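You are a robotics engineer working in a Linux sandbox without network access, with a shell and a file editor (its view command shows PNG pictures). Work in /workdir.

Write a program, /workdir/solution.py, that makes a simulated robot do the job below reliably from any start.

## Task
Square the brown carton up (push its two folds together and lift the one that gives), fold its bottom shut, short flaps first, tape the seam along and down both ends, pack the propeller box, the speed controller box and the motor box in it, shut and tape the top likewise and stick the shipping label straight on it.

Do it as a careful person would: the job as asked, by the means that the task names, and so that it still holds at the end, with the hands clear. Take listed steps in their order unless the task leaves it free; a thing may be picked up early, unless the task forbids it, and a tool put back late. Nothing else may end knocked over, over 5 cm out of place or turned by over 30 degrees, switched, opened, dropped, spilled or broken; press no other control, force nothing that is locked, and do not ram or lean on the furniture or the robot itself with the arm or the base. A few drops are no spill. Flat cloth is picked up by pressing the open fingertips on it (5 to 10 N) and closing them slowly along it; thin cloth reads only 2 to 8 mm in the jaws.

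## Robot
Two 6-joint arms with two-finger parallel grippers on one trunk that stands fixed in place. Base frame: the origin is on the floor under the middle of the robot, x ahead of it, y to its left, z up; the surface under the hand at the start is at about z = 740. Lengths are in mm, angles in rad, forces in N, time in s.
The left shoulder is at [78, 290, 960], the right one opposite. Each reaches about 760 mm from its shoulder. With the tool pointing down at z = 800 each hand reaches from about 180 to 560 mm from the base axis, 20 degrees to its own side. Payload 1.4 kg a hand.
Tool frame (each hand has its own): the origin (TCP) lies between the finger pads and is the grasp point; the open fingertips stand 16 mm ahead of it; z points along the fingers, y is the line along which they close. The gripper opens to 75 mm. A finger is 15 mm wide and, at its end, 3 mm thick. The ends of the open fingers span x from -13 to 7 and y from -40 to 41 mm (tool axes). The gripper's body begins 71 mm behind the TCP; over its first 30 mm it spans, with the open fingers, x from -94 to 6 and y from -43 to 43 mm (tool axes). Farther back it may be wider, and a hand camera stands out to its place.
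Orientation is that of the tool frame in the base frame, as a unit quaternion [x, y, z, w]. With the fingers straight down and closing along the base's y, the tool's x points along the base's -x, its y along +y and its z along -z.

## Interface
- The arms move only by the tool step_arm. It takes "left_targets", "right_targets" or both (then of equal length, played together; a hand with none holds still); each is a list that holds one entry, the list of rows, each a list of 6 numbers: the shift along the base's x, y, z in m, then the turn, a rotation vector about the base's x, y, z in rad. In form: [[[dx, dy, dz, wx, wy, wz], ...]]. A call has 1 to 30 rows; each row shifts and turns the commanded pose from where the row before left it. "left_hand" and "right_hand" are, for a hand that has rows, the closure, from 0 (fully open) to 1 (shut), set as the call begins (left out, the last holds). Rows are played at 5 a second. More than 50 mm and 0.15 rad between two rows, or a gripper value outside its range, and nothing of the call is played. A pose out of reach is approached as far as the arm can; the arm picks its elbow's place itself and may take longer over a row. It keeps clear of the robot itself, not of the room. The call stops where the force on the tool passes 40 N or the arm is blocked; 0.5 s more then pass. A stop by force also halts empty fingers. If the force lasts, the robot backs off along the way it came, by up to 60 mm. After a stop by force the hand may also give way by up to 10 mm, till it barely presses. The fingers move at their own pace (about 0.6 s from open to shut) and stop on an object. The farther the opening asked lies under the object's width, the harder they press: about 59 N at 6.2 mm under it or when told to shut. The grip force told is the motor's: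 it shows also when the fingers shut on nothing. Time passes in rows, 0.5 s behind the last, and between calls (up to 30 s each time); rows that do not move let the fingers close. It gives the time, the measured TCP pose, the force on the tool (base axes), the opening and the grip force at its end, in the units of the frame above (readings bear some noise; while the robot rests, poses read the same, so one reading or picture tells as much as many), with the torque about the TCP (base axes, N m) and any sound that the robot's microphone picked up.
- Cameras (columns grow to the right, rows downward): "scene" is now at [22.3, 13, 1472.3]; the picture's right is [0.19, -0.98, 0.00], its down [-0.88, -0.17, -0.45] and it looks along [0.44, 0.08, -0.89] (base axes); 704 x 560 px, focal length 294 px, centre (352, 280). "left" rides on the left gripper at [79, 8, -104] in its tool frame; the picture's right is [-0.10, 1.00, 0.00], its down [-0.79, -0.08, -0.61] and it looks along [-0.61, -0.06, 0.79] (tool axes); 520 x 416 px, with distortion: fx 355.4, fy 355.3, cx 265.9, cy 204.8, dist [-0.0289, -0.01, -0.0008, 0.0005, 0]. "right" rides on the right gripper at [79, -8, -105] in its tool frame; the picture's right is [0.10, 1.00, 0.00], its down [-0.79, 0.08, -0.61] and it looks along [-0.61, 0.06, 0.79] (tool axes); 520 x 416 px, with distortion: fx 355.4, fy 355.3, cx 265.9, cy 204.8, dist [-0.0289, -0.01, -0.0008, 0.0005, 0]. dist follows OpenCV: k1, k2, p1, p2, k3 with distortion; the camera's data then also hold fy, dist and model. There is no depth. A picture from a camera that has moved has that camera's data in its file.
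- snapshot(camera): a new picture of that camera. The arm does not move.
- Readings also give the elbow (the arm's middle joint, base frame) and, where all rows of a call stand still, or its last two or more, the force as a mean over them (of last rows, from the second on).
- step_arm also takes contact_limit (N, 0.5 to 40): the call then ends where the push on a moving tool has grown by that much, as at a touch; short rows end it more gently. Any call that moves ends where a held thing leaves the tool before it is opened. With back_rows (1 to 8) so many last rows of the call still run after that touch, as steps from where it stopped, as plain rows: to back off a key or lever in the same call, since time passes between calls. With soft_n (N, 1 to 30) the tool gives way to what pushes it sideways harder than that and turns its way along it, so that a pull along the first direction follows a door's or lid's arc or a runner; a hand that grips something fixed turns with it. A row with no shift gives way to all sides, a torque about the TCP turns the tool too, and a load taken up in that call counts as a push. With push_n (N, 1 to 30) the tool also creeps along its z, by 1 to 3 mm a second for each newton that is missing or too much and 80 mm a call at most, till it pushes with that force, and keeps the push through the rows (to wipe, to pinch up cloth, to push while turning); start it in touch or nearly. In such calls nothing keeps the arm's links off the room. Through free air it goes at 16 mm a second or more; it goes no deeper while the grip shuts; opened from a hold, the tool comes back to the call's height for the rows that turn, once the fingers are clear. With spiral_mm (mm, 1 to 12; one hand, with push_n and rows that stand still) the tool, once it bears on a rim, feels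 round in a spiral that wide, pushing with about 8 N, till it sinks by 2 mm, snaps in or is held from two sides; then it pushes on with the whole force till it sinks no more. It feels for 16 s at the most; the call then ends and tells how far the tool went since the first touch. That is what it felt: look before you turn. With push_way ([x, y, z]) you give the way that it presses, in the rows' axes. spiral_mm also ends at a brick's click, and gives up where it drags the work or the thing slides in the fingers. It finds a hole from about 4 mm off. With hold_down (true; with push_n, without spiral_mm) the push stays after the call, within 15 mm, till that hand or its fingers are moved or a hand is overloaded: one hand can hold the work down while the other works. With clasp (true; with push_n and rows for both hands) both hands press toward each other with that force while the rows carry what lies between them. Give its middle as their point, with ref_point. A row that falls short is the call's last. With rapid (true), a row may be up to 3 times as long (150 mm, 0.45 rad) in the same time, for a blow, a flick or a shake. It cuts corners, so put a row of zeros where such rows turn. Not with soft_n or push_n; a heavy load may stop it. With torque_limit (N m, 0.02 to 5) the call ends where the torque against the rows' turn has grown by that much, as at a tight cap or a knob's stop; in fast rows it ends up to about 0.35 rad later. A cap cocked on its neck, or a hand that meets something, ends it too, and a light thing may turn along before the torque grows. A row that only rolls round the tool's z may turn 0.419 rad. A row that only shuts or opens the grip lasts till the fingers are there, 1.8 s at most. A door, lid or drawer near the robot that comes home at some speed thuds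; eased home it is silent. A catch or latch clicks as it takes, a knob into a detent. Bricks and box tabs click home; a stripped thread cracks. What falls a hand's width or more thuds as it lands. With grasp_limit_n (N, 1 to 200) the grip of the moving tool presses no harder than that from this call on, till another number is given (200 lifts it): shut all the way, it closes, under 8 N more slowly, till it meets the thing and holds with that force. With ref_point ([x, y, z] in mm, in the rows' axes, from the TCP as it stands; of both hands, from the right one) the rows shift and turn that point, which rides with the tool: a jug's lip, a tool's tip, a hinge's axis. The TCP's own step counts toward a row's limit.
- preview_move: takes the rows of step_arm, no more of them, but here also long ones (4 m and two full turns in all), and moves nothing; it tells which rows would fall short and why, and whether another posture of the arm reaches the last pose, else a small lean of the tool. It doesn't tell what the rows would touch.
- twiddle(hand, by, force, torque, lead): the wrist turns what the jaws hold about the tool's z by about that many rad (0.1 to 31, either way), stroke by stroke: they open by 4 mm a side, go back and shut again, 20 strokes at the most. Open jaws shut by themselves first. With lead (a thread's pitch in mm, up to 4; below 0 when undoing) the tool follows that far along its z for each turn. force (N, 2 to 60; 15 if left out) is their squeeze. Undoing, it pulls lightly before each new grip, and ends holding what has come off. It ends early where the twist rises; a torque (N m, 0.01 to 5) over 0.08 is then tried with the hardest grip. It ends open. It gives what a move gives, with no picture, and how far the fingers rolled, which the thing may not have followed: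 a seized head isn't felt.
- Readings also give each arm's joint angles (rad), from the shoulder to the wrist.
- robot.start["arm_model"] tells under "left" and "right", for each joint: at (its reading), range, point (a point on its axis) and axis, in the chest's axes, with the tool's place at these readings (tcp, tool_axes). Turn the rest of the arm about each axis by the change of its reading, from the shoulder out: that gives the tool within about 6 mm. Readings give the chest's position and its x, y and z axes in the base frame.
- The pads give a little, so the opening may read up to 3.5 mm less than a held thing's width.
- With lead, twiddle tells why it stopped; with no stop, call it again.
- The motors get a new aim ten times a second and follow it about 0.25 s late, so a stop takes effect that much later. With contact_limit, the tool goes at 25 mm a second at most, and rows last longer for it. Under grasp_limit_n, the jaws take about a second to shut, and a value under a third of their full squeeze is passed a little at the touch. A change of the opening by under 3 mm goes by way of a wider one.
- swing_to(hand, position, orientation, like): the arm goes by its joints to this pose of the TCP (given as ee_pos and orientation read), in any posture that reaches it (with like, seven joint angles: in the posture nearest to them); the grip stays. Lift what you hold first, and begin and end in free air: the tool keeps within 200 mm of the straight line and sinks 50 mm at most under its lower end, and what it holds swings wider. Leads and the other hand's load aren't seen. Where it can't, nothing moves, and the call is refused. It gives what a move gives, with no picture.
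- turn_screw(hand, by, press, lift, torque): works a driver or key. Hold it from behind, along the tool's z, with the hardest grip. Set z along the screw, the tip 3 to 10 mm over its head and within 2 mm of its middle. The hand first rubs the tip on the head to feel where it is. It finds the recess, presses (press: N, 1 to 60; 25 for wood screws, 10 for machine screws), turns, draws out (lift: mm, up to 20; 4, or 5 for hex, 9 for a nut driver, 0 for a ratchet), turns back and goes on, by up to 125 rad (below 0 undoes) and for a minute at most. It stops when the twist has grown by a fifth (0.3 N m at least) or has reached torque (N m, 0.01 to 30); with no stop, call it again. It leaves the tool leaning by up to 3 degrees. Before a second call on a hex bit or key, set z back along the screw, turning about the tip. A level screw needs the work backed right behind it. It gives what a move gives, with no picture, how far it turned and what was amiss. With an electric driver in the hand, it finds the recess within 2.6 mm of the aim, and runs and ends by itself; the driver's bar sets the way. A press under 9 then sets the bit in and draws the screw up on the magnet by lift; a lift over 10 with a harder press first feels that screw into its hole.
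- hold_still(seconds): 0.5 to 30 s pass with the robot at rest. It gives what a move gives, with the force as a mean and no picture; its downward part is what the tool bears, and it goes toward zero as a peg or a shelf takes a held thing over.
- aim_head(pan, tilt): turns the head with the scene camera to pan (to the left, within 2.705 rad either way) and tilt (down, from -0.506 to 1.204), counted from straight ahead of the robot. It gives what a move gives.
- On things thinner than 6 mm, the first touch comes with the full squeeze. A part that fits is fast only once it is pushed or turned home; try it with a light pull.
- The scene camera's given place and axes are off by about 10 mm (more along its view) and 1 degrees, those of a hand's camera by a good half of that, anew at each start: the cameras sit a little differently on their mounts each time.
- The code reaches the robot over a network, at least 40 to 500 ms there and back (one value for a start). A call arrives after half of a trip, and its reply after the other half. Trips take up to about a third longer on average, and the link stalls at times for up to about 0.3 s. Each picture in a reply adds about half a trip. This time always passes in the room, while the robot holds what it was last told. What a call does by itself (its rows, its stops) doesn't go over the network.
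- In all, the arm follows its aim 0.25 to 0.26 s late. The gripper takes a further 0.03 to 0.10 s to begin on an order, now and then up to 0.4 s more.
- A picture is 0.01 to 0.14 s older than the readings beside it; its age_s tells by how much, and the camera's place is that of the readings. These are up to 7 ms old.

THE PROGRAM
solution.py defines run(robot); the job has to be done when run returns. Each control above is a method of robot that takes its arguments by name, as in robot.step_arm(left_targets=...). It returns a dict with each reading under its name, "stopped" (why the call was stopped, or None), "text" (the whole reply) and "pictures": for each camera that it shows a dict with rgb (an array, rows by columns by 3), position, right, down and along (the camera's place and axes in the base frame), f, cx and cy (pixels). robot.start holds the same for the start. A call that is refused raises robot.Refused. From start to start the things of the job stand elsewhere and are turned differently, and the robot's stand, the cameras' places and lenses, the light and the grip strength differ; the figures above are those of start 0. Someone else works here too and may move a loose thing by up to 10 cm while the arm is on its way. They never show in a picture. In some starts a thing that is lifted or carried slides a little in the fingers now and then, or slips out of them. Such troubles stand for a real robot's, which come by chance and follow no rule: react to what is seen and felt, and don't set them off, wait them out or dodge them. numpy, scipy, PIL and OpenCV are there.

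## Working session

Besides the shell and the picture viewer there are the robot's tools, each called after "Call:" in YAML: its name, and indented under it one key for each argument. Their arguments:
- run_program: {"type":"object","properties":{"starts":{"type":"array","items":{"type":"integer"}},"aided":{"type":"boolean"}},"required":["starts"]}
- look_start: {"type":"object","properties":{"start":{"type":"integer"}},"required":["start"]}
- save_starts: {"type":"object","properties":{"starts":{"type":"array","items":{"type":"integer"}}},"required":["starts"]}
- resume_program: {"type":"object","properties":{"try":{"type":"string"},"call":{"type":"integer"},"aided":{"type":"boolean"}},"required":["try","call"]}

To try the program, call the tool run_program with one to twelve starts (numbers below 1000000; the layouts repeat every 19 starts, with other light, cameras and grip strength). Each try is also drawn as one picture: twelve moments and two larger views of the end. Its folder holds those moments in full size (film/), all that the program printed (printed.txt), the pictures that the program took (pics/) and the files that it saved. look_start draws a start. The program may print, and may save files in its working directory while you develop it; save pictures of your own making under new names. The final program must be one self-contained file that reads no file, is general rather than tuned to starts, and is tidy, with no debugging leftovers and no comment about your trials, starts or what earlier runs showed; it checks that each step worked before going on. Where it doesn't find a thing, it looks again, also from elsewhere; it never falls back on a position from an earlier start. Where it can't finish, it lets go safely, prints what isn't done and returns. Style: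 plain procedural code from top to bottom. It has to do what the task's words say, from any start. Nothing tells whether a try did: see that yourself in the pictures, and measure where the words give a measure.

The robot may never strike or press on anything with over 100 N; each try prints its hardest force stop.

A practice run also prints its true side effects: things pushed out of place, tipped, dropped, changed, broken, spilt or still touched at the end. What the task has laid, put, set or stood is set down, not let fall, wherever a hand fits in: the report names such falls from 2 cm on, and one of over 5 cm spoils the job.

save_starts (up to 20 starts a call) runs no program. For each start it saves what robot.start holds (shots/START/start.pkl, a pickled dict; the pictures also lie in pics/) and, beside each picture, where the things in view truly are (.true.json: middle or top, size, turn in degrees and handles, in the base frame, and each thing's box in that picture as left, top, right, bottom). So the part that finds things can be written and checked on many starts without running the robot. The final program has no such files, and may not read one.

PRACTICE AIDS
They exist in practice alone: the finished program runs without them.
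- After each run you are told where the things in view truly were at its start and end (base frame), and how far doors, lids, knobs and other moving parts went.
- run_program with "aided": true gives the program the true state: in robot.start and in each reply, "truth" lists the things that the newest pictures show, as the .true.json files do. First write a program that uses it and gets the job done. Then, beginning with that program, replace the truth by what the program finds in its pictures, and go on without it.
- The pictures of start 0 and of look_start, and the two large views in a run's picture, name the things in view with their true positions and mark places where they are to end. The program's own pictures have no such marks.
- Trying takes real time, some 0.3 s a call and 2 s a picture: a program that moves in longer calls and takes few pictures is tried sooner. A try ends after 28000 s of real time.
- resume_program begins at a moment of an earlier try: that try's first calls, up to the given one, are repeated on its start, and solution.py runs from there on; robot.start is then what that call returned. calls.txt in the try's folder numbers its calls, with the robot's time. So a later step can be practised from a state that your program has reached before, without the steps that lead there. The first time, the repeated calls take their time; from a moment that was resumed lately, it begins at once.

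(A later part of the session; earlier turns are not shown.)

```bash
cd /workdir && cat src/a_geometry.py src/b_things.py
```

```text
"""Sets up, packs, tapes and labels the brown carton with two arms.

The carton is squared lying on its side, stood on its head to have its bottom shut and taped,
turned upright, packed, shut, taped and labelled. Lengths are in mm, forces in N, joint angles
in rad and all other angles in degrees.
"""
from collections import namedtuple
from types import SimpleNamespace

import cv2
import numpy as np
from numpy.linalg import norm
from scipy.optimize import least_squares
from scipy.spatial.transform import Rotation

DEG = np.pi / 180
ZERO = np.zeros(3)
AHEAD, LEFT, UP = np.eye(3)
TABLE = 740.0

# What is known as the job goes on: the robot, its last readings, and where the things are.
world = SimpleNamespace()


class Trouble(Exception):
    """A step did not go as it should."""


# ------------------------------------------------------------------ geometry

def spin(axis, angle):
    """Rotation matrices about a base axis, for angles in rad of any shape."""
    i, j = (axis + 1) % 3, (axis + 2) % 3
    R = np.zeros(np.shape(angle) + (3, 3))
    R[..., axis, axis] = 1
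    R[..., i, i] = R[..., j, j] = np.cos(angle)
    R[..., j, i] = np.sin(angle)
    R[..., i, j] = -R[..., j, i]
    return R


def Rx(angle):
    return spin(0, angle * DEG)


def Ry(angle):
    return spin(1, angle * DEG)


def Rz(angle):
    return spin(2, angle * DEG)


def sin(angle):
    return np.sin(angle * DEG)


def cos(angle):
    return np.cos(angle * DEG)


def wrap(angle, period=360):
    return (angle + period / 2) % period - period / 2


def rotvec(R):
    return Rotation.from_matrix(R).as_rotvec()


def rotmat(w):
    return Rotation.from_rotvec(w).as_matrix()


def apply(R, v):
    return (R @ np.asarray(v, float)[..., None])[..., 0]


def inverse(R):
    return np.swapaxes(R, -1, -2)


def unit(v):
    return v / norm(v, axis=-1, keepdims=True)


def grid(*axes):
    return np.stack(np.meshgrid(*axes, indexing='ij'), -1).reshape(-1, len(axes)).astype(float)


CUBE = grid((0, 1), (0, 1), (0, 1))


def slab(corner, a, b, c):
    """The eight corners of a box, from one corner and its three edges."""
    return np.asarray(corner, float) + CUBE @ np.array([a, b, c], float)


def block(xs, ys, zs):
    return grid(xs, ys, zs)


def disc(centre, radius, zs):
    angles = np.arange(0, 360, 15)
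    return np.array([(centre[0] + radius * cos(a), centre[1] + radius * sin(a), z)
                     for z in zs for a in angles])


def at_place(points, place):
    """Points moved from a thing's own frame to its place (x, y, yaw) on the table."""
    place = np.asarray(place, float)
    return apply(Rz(place[..., 2]), points) + place * [1, 1, 0]


def gaps(spheres, solids):
    """The least distance of each sphere (..., 4) from the boxes (n, 8, 3)."""
    edges = solids[:, [4, 2, 1]] - solids[:, :1]
    axes = unit(edges)
    local = (spheres[..., :3] @ axes.reshape(-1, 3).T).reshape(spheres.shape[:-1] + (-1, 3))
    d = np.abs(local - apply(axes, solids.mean(1))) - norm(edges, axis=2) / 2
    return (norm(np.maximum(d, 0), axis=-1) + np.minimum(d.max(-1), 0)).min(-1) - spheres[..., 3]


def sphere_gap(a, b):
    """The least distance between two sets of spheres."""
    d = norm(a[..., :, None, :3] - b[..., None, :, :3], axis=-1)
    return (d - a[..., :, None, 3] - b[..., None, :, 3]).min((-1, -2))


# ------------------------------------------------------------------ the things

LENGTH, WIDTH, CARD, FLAP = 210.0, 140.0, 3.6, 71.6
HINGE = (48.0, 44.0, 48.0, 44.0)   # half the height of the front, right, back and left wall
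FLAT, INVERTED, LYING, UPRIGHT = range(4)   # quarter turns away from the robot

# wall: the angle between a long and a short wall. flaps: bottom four, then top four; 90 is shut.
Carton = namedtuple('Carton', 'place turns wall flaps')

BOXES = {'propeller box': (140.0, 44.0, 28.0),
         'speed controller box': (78.0, 50.0, 26.0),
         'motor box': (56.0, 56.0, 42.0)}

# The tape gun in its own frame, as it lies on its side with the handle behind.
GUN_HEIGHT = TABLE + 29
GUN_ROLLER = np.array([143.0, -50.0, 0.0])
GUN_GRIP = np.array([-38.0, -16.5, 0.0])
GUN_MASS, GUN_MIDDLE = 0.45, np.array([20.0, 0.0, 0.0])
GUN_RED = [disc((39, 9), 37.5, (23, 24)), block((-152, -23), (-27.5, -5.5), (-14, 16))]
GUN_SOLIDS = np.array([block((-152, -16), (-28, -5), (-29, 16)),
                       block((-16, 94), (-46, 64), (-29, 25)),
                       block((94, 155), (-62, -10), (-29, 25))])
GUN_SPHERES = np.array([(39 + 30 * cos(a), 9 + 30 * sin(a), 0, 30) for a in range(0, 360, 60)]
                       + [(143, -50, z, 14) for z in (-14, 14)]
                       + [(110, -30, z, 18) for z in (-10, 10)]
                       + [(x, -16.5, 0, 17) for x in range(-140, -20, 25)], float)

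# The feeder in its own frame, with the label standing out toward the robot.
FEEDER = block((-59, 59), (-60, 60), (TABLE, TABLE + 75))
LABEL_END = np.array([-83.0, 0.0, TABLE + 75])
LABEL = block((-83, 17), (-30, 30), (TABLE + 75, TABLE + 75.2))

# The leaflet leans back from the middle of its lower edge.
LEAFLET_SLOPE = np.array([0.589, 0.0, 0.808])
LEAFLET = slab((0, -210, TABLE), 328 * LEAFLET_SLOPE, 420 * LEFT, (8.1, 0, -5.9))

# The robot's own base plate and camera post, and the side wall of the room.
FIXTURES = np.array([block((-70, 156), (-403, 403), (875, 893)),
                     block((-60, 20), (-40, 40), (890, 1500)),
                     block((-300, 900), (520, 540), (0, 1600))])
TABLE_TOP = block((150, 1000), (-950, 550), (TABLE - 40, TABLE))[None]


def carton_slabs(carton):
    """The carton's four walls and eight flaps as it rests on the table."""
    side = WIDTH * np.array([0, -cos(carton.wall), sin(carton.wall)])
    corners = np.cumsum([LENGTH / 2 * LEFT - side / 2, -LENGTH * LEFT, side, LENGTH * LEFT, -side], 0)
    slabs = np.zeros((12, 8, 3))
    for k in range(4):
        start, run = corners[k], corners[k + 1] - corners[k]
        along = unit(run)
        out = np.array([0, -along[2], along[1]])
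        slabs[k] = slab(start - HINGE[k] * AHEAD, run, 2 * HINGE[k] * AHEAD, CARD * out)
        for index, end in ((k, -AHEAD), (k + 4, AHEAD)):
            angle = carton.flaps[index]
            face = out * cos(angle) + end * sin(angle)
            slabs[4 + index] = slab(start + 3 * along + HINGE[k] * end + CARD / 2 * (out - face),
                                    run - 6 * along, FLAP * (end * cos(angle) - out * sin(angle)),
                                    CARD * face)
    slabs = slabs @ Ry(90 * carton.turns).T
    slabs[..., 2] += TABLE - slabs[..., 2].min()
    return at_place(slabs, carton.place)


def with_flaps(carton, indices, angle):
    flaps = np.array(carton.flaps, float)
    flaps[list(indices)] = angle
    return carton._replace(flaps=flaps)


def box_solid(name, place):
    length, width, height = world.sizes[name]
    return at_place(block((-length / 2, length / 2), (-width / 2, width / 2),
                          (TABLE, TABLE + height)), place)


def solids_of(name, place):
    if name in BOXES:
        return box_solid(name, place)[None]
    if name == 'tape gun':
        return at_place(GUN_SOLIDS + GUN_HEIGHT * UP, place)
    if name == 'label feeder':
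        return at_place(np.array([FEEDER, LABEL]), place)
    return at_place(LEAFLET[None], place)


def obstacles(*without):
    """Everything that stands on the table, and the fixtures, as boxes."""
    solids = [FIXTURES] + [solids_of(name, place) for name, place in world.places.items()
                           if name not in without]
    if world.carton and 'carton' not in without:
        solids.append(carton_slabs(world.carton))
    return np.concatenate(solids)
```

```bash
cd /workdir && cat src/c_arms.py src/d_motion.py
```

```text
# ------------------------------------------------------------------ the arms

HANDS = ('left', 'right')
OTHER = {'left': 'right', 'right': 'left'}
SIDE = {'left': -1, 'right': 1}
SHOULDER = {hand: np.array([60.0, -300.0 * SIDE[hand], 960.0]) for hand in HANDS}
UPPER_ARM, FOREARM, ELBOW_BEND, WRIST = 264.0, 252.2, 0.2402, 74.0
TOOL = np.array([44.0, 0.0, 166.3])
LOWEST = np.array([-2.583, -1.535, 0.035, -1.535, 0.035, -2.059])
HIGHEST = np.array([3.019, 2.059, 3.054, 1.535, 3.106, 2.059])
STIFFNESS = np.array([80.0, 80.0, 80.0, 10.0, 10.0, 10.0])   # N m per rad
DOWN = np.diag([-1.0, 1.0, -1.0])
TIP = np.array([-0.5, 0.0, 16.0])
HEEL = np.array([-8.0, 0.0, 16.0])   # the corner of the fingertips that does not slip

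# The spread of each arm's errors: joint zeros, give under load, camera mount, shoulder mount.
ARM_ERRORS = np.r_[[1.5 * DEG] * 6, 0, .002, .002, .02, .02, 0,
                   [5] * 3, [.6 * DEG] * 3, [5] * 3, [DEG] * 3]

# A point of the tool is to be at p with the tool turned to R, pushing with force.
Goal = namedtuple('Goal', 'p R point jaws force', defaults=(ZERO, 0.0, ZERO))
Cargo = namedtuple('Cargo', 'name width mass middle spheres')
NOTHING = Cargo(None, 0.0, 0.0, ZERO, np.zeros((0, 4)))


def tool(yaw, pitch=0, lean=0, roll=0):
    """Fingers down, then pitched to point toward yaw and leant to point to the left of it."""
    return Rz(yaw) @ Ry(-pitch) @ Rx(lean) @ Rz(roll) @ DOWN


def shifted(goal, by=ZERO, **changes):
    return goal._replace(p=goal.p + by, **changes)


def backed(goal, distance, **changes):
    return shifted(goal, -distance * goal.R[:, 2], force=ZERO, **changes)


def chain(hand, q):
    """The tool's pose, and a point on each joint's axis with that axis, for joints (..., 6)."""
    s = SIDE[hand]
    base = spin(2, s * q[..., 0])
    link = [(base @ spin(1, a))[..., 2] for a in (q[..., 1], q[..., 1] + q[..., 2] - ELBOW_BEND)]
    wrist = base @ spin(1, q[..., 1:4].sum(-1))
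    R = wrist @ spin(0, s * (q[..., 4] - np.pi / 2)) @ spin(2, s * q[..., 5])
    none = 0 * link[0]
    points = np.cumsum(np.stack([none + SHOULDER[hand], 20 * base[..., 0], UPPER_ARM * link[0],
                                 FOREARM * link[1], WRIST * wrist[..., 2], none], -2), -2)
    axes = np.stack([none + s * UP] + [base[..., 1]] * 3 + [s * wrist[..., 0], s * R[..., 2]], -2)
    return points[..., 5, :] + R @ TOOL, R, points, axes


def inverse_chain(hand, p, R):
    """The joints for a pose of the tool, and how far they are from their limits."""
    s = SIDE[hand]
    w = p - R @ TOOL - SHOULDER[hand]
    azimuth = np.arctan2(w[..., 1], w[..., 0])
    M = spin(2, -azimuth) @ R
    pitch = (np.arctan2(M[..., 0, 2], M[..., 2, 2]) + 0.6) % (2 * np.pi) - 0.6
    out = np.hypot(w[..., 0], w[..., 1]) - 20 - WRIST * np.sin(pitch)
    up = w[..., 2] - WRIST * np.cos(pitch)
    span = np.hypot(out, up)
    elbow = np.arccos(np.clip((span ** 2 - UPPER_ARM ** 2 - FOREARM ** 2)
                              / (2 * UPPER_ARM * FOREARM), -1, 1))
    lift = np.arctan2(out, up) - np.arctan2(FOREARM * np.sin(elbow),
                                            UPPER_ARM + FOREARM * np.cos(elbow))
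    q = np.stack([s * azimuth, lift, elbow + ELBOW_BEND, pitch - lift - elbow - ELBOW_BEND,
                  np.pi / 2 - s * np.arcsin(np.clip(M[..., 1, 2], -1, 1)),
                  s * np.arctan2(M[..., 1, 0], M[..., 1, 1])], -1)
    margin = np.minimum(q - LOWEST, HIGHEST - q).min(-1)
    return q, np.minimum(margin, (UPPER_ARM + FOREARM - span) / 150)


def torques(links, where, force):
    """The joint torques (N m) of a force that acts at a place."""
    points, axes = links[2:]
    moments = np.cross(where[..., None, :] - points, np.asarray(force)[..., None, :])
    return (moments * axes).sum(-1) / 1000


def outer_torques(hand, links, point, force):
    """The joint torques that carry the cargo and push with a force at a point of the tool."""
    p, R = links[:2]
    cargo = world.arms[hand].cargo
    return (torques(links, p + R @ cargo.middle, 9.81 * cargo.mass * UP)
            + torques(links, p + apply(R, point), force))


def weight_torques(links):
    """The joint torques that carry the arm itself."""
    p, R, points, axes = links
    middles = [points[..., i:i + 2, :].mean(-2) for i in (1, 2, 3, 4)]
    middles.append(points[..., 5, :] + 70 * R[..., 2])
    return sum(torques(links, middle, 9.81 * mass * UP) * (np.arange(6) < i + 2)
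               for i, (middle, mass) in enumerate(zip(middles, (1.24, .85, .46, .35, .75))))


def true_pose(hand, q, load, errors):
    """Where the tool truly is when the joints read q and bear the torques load."""
    p, R = chain(hand, q + errors[:6] - errors[6:12] * load)[:2]
    tilt = rotmat(errors[21:24])
    return apply(tilt, p - SHOULDER[hand]) + SHOULDER[hand] + errors[18:21], tilt @ R


def tool_pose(hand, q, point=ZERO, force=ZERO):
    links = chain(hand, q)
    load = weight_torques(links) + outer_torques(hand, links, point, force)
    return true_pose(hand, q, load, world.arms[hand].errors)


def solve(hand, goal):
    """The joint readings at which the tool truly meets a goal, and their margin."""
    p = aim_p = goal.p - apply(goal.R, goal.point)
    aim_R = goal.R
    for _ in range(2):
        q = inverse_chain(hand, aim_p, aim_R)[0]
        got_p, got_R = tool_pose(hand, q, goal.point, goal.force)
        aim_p, aim_R = aim_p + p - got_p, goal.R @ inverse(got_R) @ aim_R
    return inverse_chain(hand, aim_p, aim_R)


def hand_spheres(hand, jaws):
    """The gripper with its camera as spheres in the tool's frame, the fingertips first."""
    finger = [(-.5, 2, 10, 7), (-5, 4, -8, 11), (-10, 7, -28, 17), (-18, 12, -50, 22),
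              (-65, 12, -64, 20)]
    camera = -8 * SIDE[hand]
    return np.array([(x, s * (y + jaws / 2), z, r) for x, y, z, r in finger for s in (1, -1)]
                    + [(x, y, -82, 26) for x in (-18, -70) for y in (-21, 21)]
                    + [(-44, 0, z, 32) for z in (-110, -140, -170)]
                    + [(x, camera, -126, 8) for x in (0, 20, 40, 60)] + [(86, camera, -113, 19)])


def arm_spheres(hand, q, jaws, cargo=NOTHING):
    """The whole arm as spheres (..., n, 4): gripper, cargo, wrist, forearm and upper arm."""
    p, R, points, axes = chain(hand, q + world.arms[hand].errors[:6])
    points, axes = np.moveaxis(points, -2, 0), np.moveaxis(axes, -2, 0)
    carried = np.vstack([hand_spheres(hand, jaws), cargo.spheres])
    along = (points[3] - points[2]) / FOREARM
    knee = points[2] + 60 * (along * np.sin(ELBOW_BEND) + np.cross(along, axes[2]) * np.cos(ELBOW_BEND))
    rods = [(points[4], points[4] - 65 * SIDE[hand] * axes[4], 3, 36),
            (points[3] - 15 * axes[3], points[3] + 15 * axes[3], 2, 38), (points[3], knee, 7, 40),
            (points[2] - 25 * axes[2], points[2] + 25 * axes[2], 2, 42), (points[2], points[1], 6, 42)]
    centres = np.concatenate([p[..., None, :] + carried[:, :3] @ inverse(R)]
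                             + [np.linspace(a, b, n, axis=-2) for a, b, n, r in rods], -2)
    radii = np.concatenate([carried[:, 3]] + [[r] * n for a, b, n, r in rods])
    return np.concatenate([centres, np.broadcast_to(radii[:, None], centres.shape[:-1] + (1,))], -1)


def clearance(spheres, solids):
    """How far an arm is from the boxes and from its own upper arm."""
    return np.minimum(gaps(spheres[..., :-2, :], solids).min(-1),
                      sphere_gap(spheres[..., :-20, :], spheres[..., -6:, :]) - 10)


# ------------------------------------------------------------------ moving

def readings(hand):
    return np.array(world.reply[hand + '_joint angles'], float)[[0, 1, 3, 4, 5, 6]]


def opening(hand):
    return world.reply[hand + '_width']


def measured(hand):
    """The hand's last goal, moved to where the hand has really got to."""
    goal = world.arms[hand].goal
    p, R = tool_pose(hand, readings(hand), goal.point, goal.force)
    return goal._replace(p=p + R @ goal.point, R=R)


def adopt(hand):
    """Start afresh from where the hand is, as the robot does after a stop."""
    arm = world.arms[hand]
    arm.sent = arm.wanted = readings(hand)
    arm.drift, arm.trim = np.zeros(6), np.zeros(6)
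    arm.goal = arm.goal._replace(force=ZERO)
    arm.goal = measured(hand)


def spheres_now(hand):
    arm = world.arms[hand]
    return arm_spheres(hand, readings(hand), opening(hand), arm.cargo)


def motor_aims(hand, path, point, forces):
    """Aims for the soft joints that make up for their friction, the cargo and the wanted push."""
    arm = world.arms[hand]
    aims = path + arm.trim + outer_torques(hand, chain(hand, path), point, forces) / STIFFNESS
    for aim, q in zip(aims, path):
        arm.drift = np.clip(arm.drift + (q - arm.wanted) / (0.25 * DEG), -1, 1)
        arm.wanted = q
        aim += arm.friction * arm.drift
    return np.clip(aims, LOWEST + 0.01, HIGHEST - 0.01)


def resample(path, counts):
    """Divide each step of a path into so many parts."""
    return np.vstack([path[:1]] + [np.linspace(a, b, n + 1)[1:]
                                   for a, b, n in zip(path, path[1:], counts)])


def rows_of(hand, path):
    p, R = chain(hand, path)[:2]
    return np.c_[np.diff(p, axis=0) / 1000, rotvec(R[1:] @ inverse(R[:-1]))]


def rows_needed(hand, path, step, turn):
    rows = rows_of(hand, path)
    return np.maximum(norm(rows[:, :3], axis=1) * 1000 / step, norm(rows[:, 3:], axis=1) / turn)


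def play(paths, goals, rest):
    """Run the arms together through joints and forces (n, 9), to end at their goals."""
    count = max(len(path) for path in paths.values()) + rest
    aims, grips = {}, {}
    for hand, path in paths.items():
        arm = world.arms[hand]
        path = path[np.minimum(np.arange(count), len(path) - 1)]
        aims[hand] = np.vstack([arm.sent, motor_aims(hand, path[:, :6], goals[hand].point, path[:, 6:])])
        if goals[hand].jaws != arm.goal.jaws:
            grips[hand + '_hand'] = float(np.clip(1 - goals[hand].jaws / 75, 0, 1))
        arm.goal = goals[hand]
    parts = np.max([rows_needed(hand, aims[hand], 45, 0.135) for hand in aims], 0).astype(int) + 1
    aims = {hand: resample(aims[hand], parts) for hand in aims}
    for first in range(0, parts.sum(), 30):
        targets = {}
        for hand, path in aims.items():
            targets[hand + '_targets'] = [rows_of(hand, path[first:first + 31]).tolist()]
            world.arms[hand].sent = path[first:first + 31][-1]
        world.reply = world.robot.step_arm(**targets, **grips)
        world.heard += (world.reply.get('heard') or '').split(', ')
        grips = {}
        if world.reply['stopped']:
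            for hand in HANDS:
                adopt(hand)
            raise Trouble(world.reply['stopped'])
        for hand in aims:
            if any(key.startswith(hand + ' hand out of reach') for key in world.reply):
                adopt(hand)
                raise Trouble('the %s hand could not follow its way' % hand)


def move(step=10, turn=6, rest=1, **ways):
    """Move the hands in straight lines, side by side, through a goal or a list of goals each."""
    ways = {hand: way if isinstance(way, list) else [way] for hand, way in ways.items()}
    last = {hand: world.arms[hand].goal for hand in ways}
    paths = {hand: [np.r_[world.arms[hand].wanted, last[hand].force]] for hand in ways}
    for k in range(max(len(way) for way in ways.values())):
        legs, count = {}, 1
        for hand, way in ways.items():
            a, b = last[hand], way[min(k, len(way) - 1)]
            a, w = shifted(a, a.R @ (b.point - a.point)), rotvec(b.R @ a.R.T)
            count = max(count, norm(b.p - a.p) / step, norm(w) / (turn * DEG), norm(b.force - a.force) / 2)
            legs[hand], last[hand] = (a, b, w), b
        t = np.linspace(0, 1, int(np.ceil(count)) + 1)[1:, None]
        for hand, (a, b, w) in legs.items():
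            line = b._replace(p=a.p + t * (b.p - a.p), R=rotmat(t * w) @ a.R,
                              force=a.force + t * (b.force - a.force))
            q, margin = solve(hand, line)
            if margin.min() < -0.04:
                raise Trouble('the %s hand cannot reach there' % hand)
            paths[hand] += list(np.c_[q, line.force])
    paths = {hand: np.array(path) for hand, path in paths.items()}
    swing = np.max([np.abs(np.diff(path[:, :6], axis=0)).max(1) for path in paths.values()], 0)
    parts = (swing / (1.3 * turn * DEG)).astype(int) + 1
    play({hand: resample(path, parts)[1:] for hand, path in paths.items()}, last, rest)


def settle(*hands, within=2.0):
    """Trim the aims of hands that are free until they are truly at their goals."""
    for _ in range(4):
        off = [hand for hand in hands if norm(measured(hand).p - world.arms[hand].goal.p) > within]
        if not off:
            return
        for hand in off:
            arm = world.arms[hand]
            error = arm.wanted - readings(hand)
            error *= np.abs(error) > np.array([.08, .08, .08, .15, .15, .3]) * DEG
            arm.trim = arm.trim + np.where(error * arm.drift > 0.9 * np.abs(error), 1, 0.4) * error
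            arm.drift = np.where(error, np.sign(error), arm.drift)
        move(rest=2, **{hand: world.arms[hand].goal for hand in off})


def grip(hand, jaws):
    move(rest=4, **{hand: world.arms[hand].goal._replace(jaws=jaws)})


def free_way(hand, start, end, jaws, other, solids):
    """Joints from start to end that keep clear of the boxes and of the other arm's spheres."""
    def room(q):
        spheres = arm_spheres(hand, q, jaws, world.arms[hand].cargo)
        return np.minimum(clearance(spheres, solids), sphere_gap(spheres, other) - 20)

    def line(*stops):
        stops = np.array(stops)
        return resample(stops, (np.abs(np.diff(stops, axis=0)).max(1) / 0.06).astype(int) + 1)

    def is_free(path):
        need = 30
        for q, there in ((start, room_at_ends[0]), (end, room_at_ends[1])):
            need = np.minimum(need, there - 3 + 25 * np.abs(path - q).max(1))
        return (room(path) >= need).all()

    room_at_ends = room(np.array([start, end]))
    if is_free(line(start, end)):
        return line(start, end)
    random = np.random.default_rng(0)
    raised = np.array([0, -0.15, -0.15, 0.15, 0, 0])
    for spread in (0.5, 1, 1.5, 2, 3, 4):
        vias = np.array([start, end]) + spread * (raised + random.normal(0, 0.15, (120, 2, 6)))
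        vias += random.uniform(0, 0.5, (120, 2, 1)) * np.array([end - start, start - end])
        vias = np.clip(vias, LOWEST + 0.1, HIGHEST - 0.1)
        paths = [line(start, *via, end) for via in vias[room(vias).min(1) > 25]]
        for path in sorted(paths, key=len)[:40]:
            if is_free(path):
                return path
    raise Trouble('the %s arm has no free way' % hand)


def travel(rest=2, **goals):
    """Bring the hands through free air to their goals, together where that is safe."""
    solids = np.concatenate([obstacles(), TABLE_TOP])
    ends, jaws, paths = {}, {}, {}
    for hand, goal in goals.items():
        ends[hand], margin = solve(hand, goal)
        if margin < 0:
            raise Trouble('the %s hand cannot reach there' % hand)
        jaws[hand] = max(goal.jaws, opening(hand))

    def spheres(hand, q):
        return arm_spheres(hand, q, jaws[hand], world.arms[hand].cargo)

    def follow(paths):
        for hand, path in paths.items():
            arm = world.arms[hand]
            arm.trim = np.zeros(6)
            pace = 0.7 if arm.cargo.name else 1.0
            rows = np.r_[0, np.cumsum(rows_needed(hand, path, 42 * pace, 0.125 * pace) + 1e-6)]
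            t = np.linspace(0, 1, int(rows[-1]) + 3)[1:]
            eased = rows[-1] * np.interp(t, [0, t[0], 1 - t[0], 1], [0, t[0] / 2, 1 - t[0] / 2, 1])
            paths[hand] = np.array([np.interp(eased, rows, joint) for joint in path.T]).T
        count = max(len(path) for path in paths.values())
        return {hand: path[np.minimum(np.arange(count), len(path) - 1)] for hand, path in paths.items()}

    def run(paths):
        play({hand: np.c_[path, np.zeros((len(path), 3))] for hand, path in paths.items()}, goals, rest)

    order = sorted(goals, key=lambda hand: -sphere_gap(spheres(hand, ends[hand]), spheres_now(OTHER[hand])))
    other = spheres_now(OTHER[order[0]])
    for hand in order:
        paths[hand] = free_way(hand, world.arms[hand].wanted, ends[hand], jaws[hand], other, solids)
        other = spheres(hand, ends[hand])
    paths = follow(paths)
    if len(paths) == 2:
        apart = sphere_gap(*[spheres(hand, path) for hand, path in paths.items()])
        if apart.min() < min(50, apart[0] - 3, apart[-1] - 3):
            for hand in order:
                run({hand: paths[hand]})
            return
    run(paths)


def rest_goal(hand, azimuth=15, jaws=75.0):
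    """A pose near the hand's own shoulder that leaves the head a free view of the table."""
    yaw = -SIDE[hand] * azimuth
    return Goal(SHOULDER[hand] + Rz(yaw) @ [270, 0, 40], tool(yaw, 15), jaws=jaws)


def rest(*hands):
    goals = {hand: rest_goal(hand, 5 if hand == 'left' else 30, world.arms[hand].goal.jaws)
             for hand in hands or HANDS}
    goals = {hand: goal for hand, goal in goals.items() if norm(goal.p - world.arms[hand].goal.p) > 1}
    if goals:
        travel(**goals)


def start_arms(robot):
    world.robot, world.reply, world.heard, world.arms = robot, robot.start, [], {}
    for hand in HANDS:
        p, R = chain(hand, readings(hand))[:2]
        camera = robot.start['pictures'][hand]
        axes = np.array([camera[key] for key in ('right', 'down', 'along')], float).T
        world.arms[hand] = SimpleNamespace(
            errors=np.zeros(24), cargo=NOTHING, goal=Goal(p, R, jaws=75.0),
            friction=np.array([.2, 1.0, .9, 1.0, .9, .9]) * DEG,
            mount=(R.T @ (camera['position'] - p), R.T @ axes))
        adopt(hand)
```

```bash
cd /workdir && cat src/e_vision.py dev/overlay.py dev/x1.py dev/build.sh
```

```text
# ------------------------------------------------------------------ seeing

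def place_view(view, errors):
    """Give a view its camera's true position and axes, from the errors of its arm or head."""
    if view.camera == 'scene':
        view.p, view.R = view.read_p + errors[:3], rotmat(errors[3:]) @ view.read_R
    else:
        p, R = true_pose(view.camera, view.q, view.load, errors)
        mount_p, mount_R = world.arms[view.camera].mount
        view.p, view.R = p + R @ (mount_p + errors[12:15]), R @ rotmat(errors[15:18]) @ mount_R
    return view


def project(view, points):
    local = (points - view.p) @ view.R
    xy = local[..., :2] / np.maximum(local[..., 2:], 20)
    k1, k2, p1, p2 = view.dist
    r2 = np.minimum((xy ** 2).sum(-1, keepdims=True), 2)
    near = np.clip(xy, -1.5, 1.5)
    skew = 2 * near * (near @ [[p2], [p1]]) + r2 * [p2, p1]
    return (xy * (1 + k1 * r2 + k2 * r2 ** 2) + skew) * view.f + view.centre


def on_plane(view, pixel, z):
    """Where the ray through a pixel meets a height, lens distortion aside."""
    ray = view.R @ np.r_[(pixel - view.centre) / view.f, 1]
    return view.p + ray * (z - view.p[2]) / min(ray[2], -0.05)


def take(camera):
    picture = world.robot.snapshot(camera=camera)['pictures'][camera]
    view = SimpleNamespace(
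        camera=camera, rgb=picture['rgb'], read_p=np.array(picture['position'], float),
        read_R=np.array([picture[key] for key in ('right', 'down', 'along')], float).T,
        f=np.array([picture['f'], picture.get('fy', picture['f'])]),
        centre=np.array([picture['cx'], picture['cy']]), dist=picture.get('dist', np.zeros(4))[:4],
        arms={hand: spheres_now(hand) for hand in HANDS})
    if camera == 'scene':
        return place_view(view, world.head_errors)
    arm = world.arms[camera]
    R = view.read_R @ arm.mount[1].T
    view.q = inverse_chain(camera, view.read_p - R @ arm.mount[0], R)[0]
    links = chain(camera, view.q)
    view.load = weight_torques(links) + outer_torques(camera, links, arm.goal.point, arm.goal.force)
    return place_view(view, arm.errors)


def viewpoints(hand, target, distances, room):
    """Many free poses from which the hand's camera has a target in view, and their joints."""
    random = np.random.default_rng(0)
    count = 1500
    R = (Rz(random.uniform(-180, 180, count)) @ Ry(-75 * random.uniform(0, 1, count))
         @ Rz(random.uniform(-180, 180, count)) @ DOWN)
    sight = R @ unit(np.array([-0.42, 0, 0.9]))
    p = target - sight * random.uniform(*distances, (count, 1)) - R @ world.arms[hand].mount[0]
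    q, margin = inverse_chain(hand, p, R)
    good = np.flatnonzero((margin > 0.2) & (sight[:, 2] < -0.55))
    spheres = arm_spheres(hand, q[good], 75)
    good = good[(clearance(spheres, np.concatenate([obstacles(), TABLE_TOP])) > room)
                & (sphere_gap(spheres, spheres_now(OTHER[hand])) > 60)]
    return [Goal(p[i], R[i], jaws=75.0) for i in good], q[good]


def spread_views(hand, target, count):
    """Poses that view a target with the arm in postures as unlike as can be, in a short tour."""
    goals, q = viewpoints(hand, target, (290, 400), 45)
    q = q * [1.5, 1.5, 1.5, 1, 1, 0.5]
    chosen = [norm(q - q.mean(0), axis=1).argmin()]
    while len(chosen) < count:
        chosen.append(norm(q[:, None] - q[chosen], axis=2).min(1).argmax())
    tour = [chosen.pop(0)]
    while chosen:
        tour.append(chosen.pop(np.abs(q[chosen] - q[tour[-1]])[:, 3:].sum(1).argmin()))
    return [goals[i] for i in tour]


# ================================================================== DEV OVERLAY
import pickle, os, traceback, time as _time, copy, sys
np.set_printoptions(precision=1, suppress=True, linewidth=200)
_out = open('out.txt', 'w')
def log(*a): print(*a, file=_out, flush=True)
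dev = SimpleNamespace(n=0, truth={}, seen={}, log=[], views=0, dry=False)
class Recorder:
    def __init__(s, robot): s.robot = robot; s.start = robot.start; s.Refused = robot.Refused
    def __getattr__(s, name):
        def call(**kw):
            r = getattr(s.robot, name)(**kw); dev.n += 1
            if name == 'snapshot': dev.seen = {t['name']: t for t in r.get('truth', [])}; dev.truth.update(dev.seen)
            if r.get('heard'): log('      HEARD', r['heard'])
            for l in r.get('text', '').split('\n'):
                if 'out of reach' in l or 'leant' in l or l.startswith('stopped'): log('      !!', l.replace('out of reach, approached as far as the arm can', '')[:160])
            dev.log.append((dev.n, name, kw, {k: v for k, v in r.items() if k != 'pictures'}, {h: (a.sent.copy(), a.wanted.copy(), a.drift.copy(), a.trim.copy(), a.cargo.name) for h, a in world.arms.items()}))
            return r
        return call
def plain(x):
    if isinstance(x, tuple) and hasattr(x, '_fields'): return {'_t': type(x).__name__, **{k: plain(v) for k, v in x._asdict().items()}}
    if isinstance(x, SimpleNamespace): return {'_t': 'SimpleNamespace', **{k: plain(v) for k, v in vars(x).items() if k not in ('robot',)}}
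    if isinstance(x, dict): return {k: plain(v) for k, v in x.items() if k not in ('pictures',)}
    return x
def unplain(x):
    if isinstance(x, dict):
        d = {k: unplain(v) for k, v in x.items() if k != '_t'}
        return globals()[x['_t']](**d) if '_t' in x else d
    return x
_take = take
def take(camera):
    v = _take(camera); os.makedirs('views', exist_ok=True); dev.views += 1; v.n = dev.n
    if not dev.dry:
        d = {k: x for k, x in vars(v).items() if k in ('camera', 'read_p', 'read_R', 'f', 'centre', 'dist', 'arms', 'q', 'load', 'p', 'R', 'n')}
        pickle.dump({'view': d, 'png': cv2.imencode('.png', v.rgb)[1], 'truth': dev.seen, 'world': plain(world)}, open('views/%04d_%s.pkl' % (dev.n, camera), 'wb'))
    return v
def felt(h):
    a = world.arms[h]; q = readings(h); links = chain(h, q)
    t = STIFFNESS * (a.sent - q - a.trim - a.friction * a.drift) - outer_torques(h, links, ZERO, ZERO)
    A = np.array([torques(links, links[0] + links[1] @ a.goal.point, e) for e in np.eye(3)]).T; w = 1 / np.array([.3, 1.2, 1.2, .2, .2, .2])
    return np.linalg.lstsq(A * w[:, None], t * w, rcond=None)[0]
_play = play
def play(paths, goals, rest):
    try: _play(paths, goals, rest)
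    finally:
        f = sys._getframe(1)
        while f.f_code.co_name in ('move', 'run', 'travel', 'grip', '<lambda>') and f.f_back: f = f.f_back
        for h in paths:
            g, m = goals[h], measured(h)
            log('%4d %4.0f %s' % (dev.n, world.reply['time'], f.f_code.co_name[:12]), h[0], g.p.round(0), 'e', m.p - g.p, rotvec(m.R @ g.R.T) / DEG, 'F', felt(h), 'w%.0f' % opening(h))
def dump(): pickle.dump(dev.log, open('log.pkl', 'wb'))
def true_place(name):
    t = dev.truth.get({'tape gun': 'red tape gun', 'leaflet': 'carton leaflet'}.get(name, name))
    if not t: return None
    p = np.array([*t['centre'][:2], t['yaw']], float)
    if name in ('label feeder', 'leaflet'): p[2] = wrap(p[2] + 90)
    if name == 'leaflet': p[:2] -= (Rz(p[2]) @ [96.5, 0, 0])[:2]
    return p
WALLS = ('front', 'right', 'back', 'left')
PARTS = [w + ' wall' for w in WALLS] + [w + ' ' + e + ' flap' for e in ('bottom', 'top') for w in WALLS]
def true_carton(truth, guess):
    idx, cs, wall, flaps, known = [], [], guess.wall, np.array(guess.flaps, float), np.zeros(8, bool)
    for i, n in enumerate(PARTS):
        t = truth.get('brown carton' + (' ' + n if i else ''))
        if t:
            idx.append(i); cs.append(t['centre'])
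            if i > 3: flaps[i - 4] = t['now']; known[i - 4] = True
            elif i: wall = 180 - t['now'] if i == 2 else t['now']
    if len(idx) < 2: return None, known, 0
    c = guess._replace(wall=wall, flaps=flaps); s = carton_slabs(c._replace(place=np.zeros(3))).mean(1)[idx]
    r = least_squares(lambda x: (at_place(s, x) - cs).ravel(), np.array(guess.place, float))
    return c._replace(place=r.x), known, np.abs(r.fun).max()
def run(robot):
    robot = Recorder(robot); world.arms = {}; world.places = {}; world.carton = None; world.sizes = dict(BOXES); world.head_errors = np.zeros(6)
    dev.truth = {t['name']: t for t in robot.start.get('truth', [])}
    try:
        start_arms(robot)
        world.reply = robot.aim_head(pan=-0.3, tilt=1.08)
        travel(left=rest_goal('left', 12), right=rest_goal('right', 80)); take('scene')
        world.carton = true_carton(dev.truth, Carton(np.array([400, -200, 0.]), FLAT, 2.0, np.zeros(8)))[0]; c = np.r_[world.carton.place[:2], 745]; log(world.carton)
        for n in (*BOXES, 'tape gun', 'label feeder', 'leaflet'):
            if true_place(n) is not None: world.places[n] = true_place(n)
        log(world.places)
        for h in HANDS:
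            for g in spread_views(h, c, 12): travel(rest=4, **{h: g}); take(h)
            for n in (('tape gun', 'motor box') if h == 'right' else (*BOXES, 'label feeder')):
                if n not in world.places: continue
                p = np.r_[world.places[n][:2], 770]; goals, q = viewpoints(h, p, (220, 300), 35)
                if goals: travel(rest=4, **{h: min(goals, key=lambda g: (g.R @ [-.42, 0, .9])[2])}); take(h)
            rest(h)
        take('scene')
        g = shifted(world.arms['right'].goal, [60, 0, 0]); move(right=g); settle('right')
        q = readings('right'); log((world.arms['right'].sent - q) / DEG)
        p, R = chain('right', q + .05)[:2]; r = robot.swing_to(hand='right', position=p.tolist(), orientation=Rotation.from_matrix(R).as_quat().tolist()); world.reply = r
        log((q + .05 - readings('right')) / DEG, r['text'][-300:])
        log(robot.preview_move(right_targets=[[[0.001, 0, 0, 0, 0, 0]]])['text'])
    except Exception: log(traceback.format_exc())
    dump()
#!/bin/bash
# build.sh            -> final solution.py ;  build.sh x.py -> dev solution with overlay and x.py
cd /workdir; if [ -z "$1" ]; then cat src/*.py > solution.py; else cat src/*.py dev/overlay.py "$@" > solution.py; fi; python3 -m py_compile solution.py; date
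```

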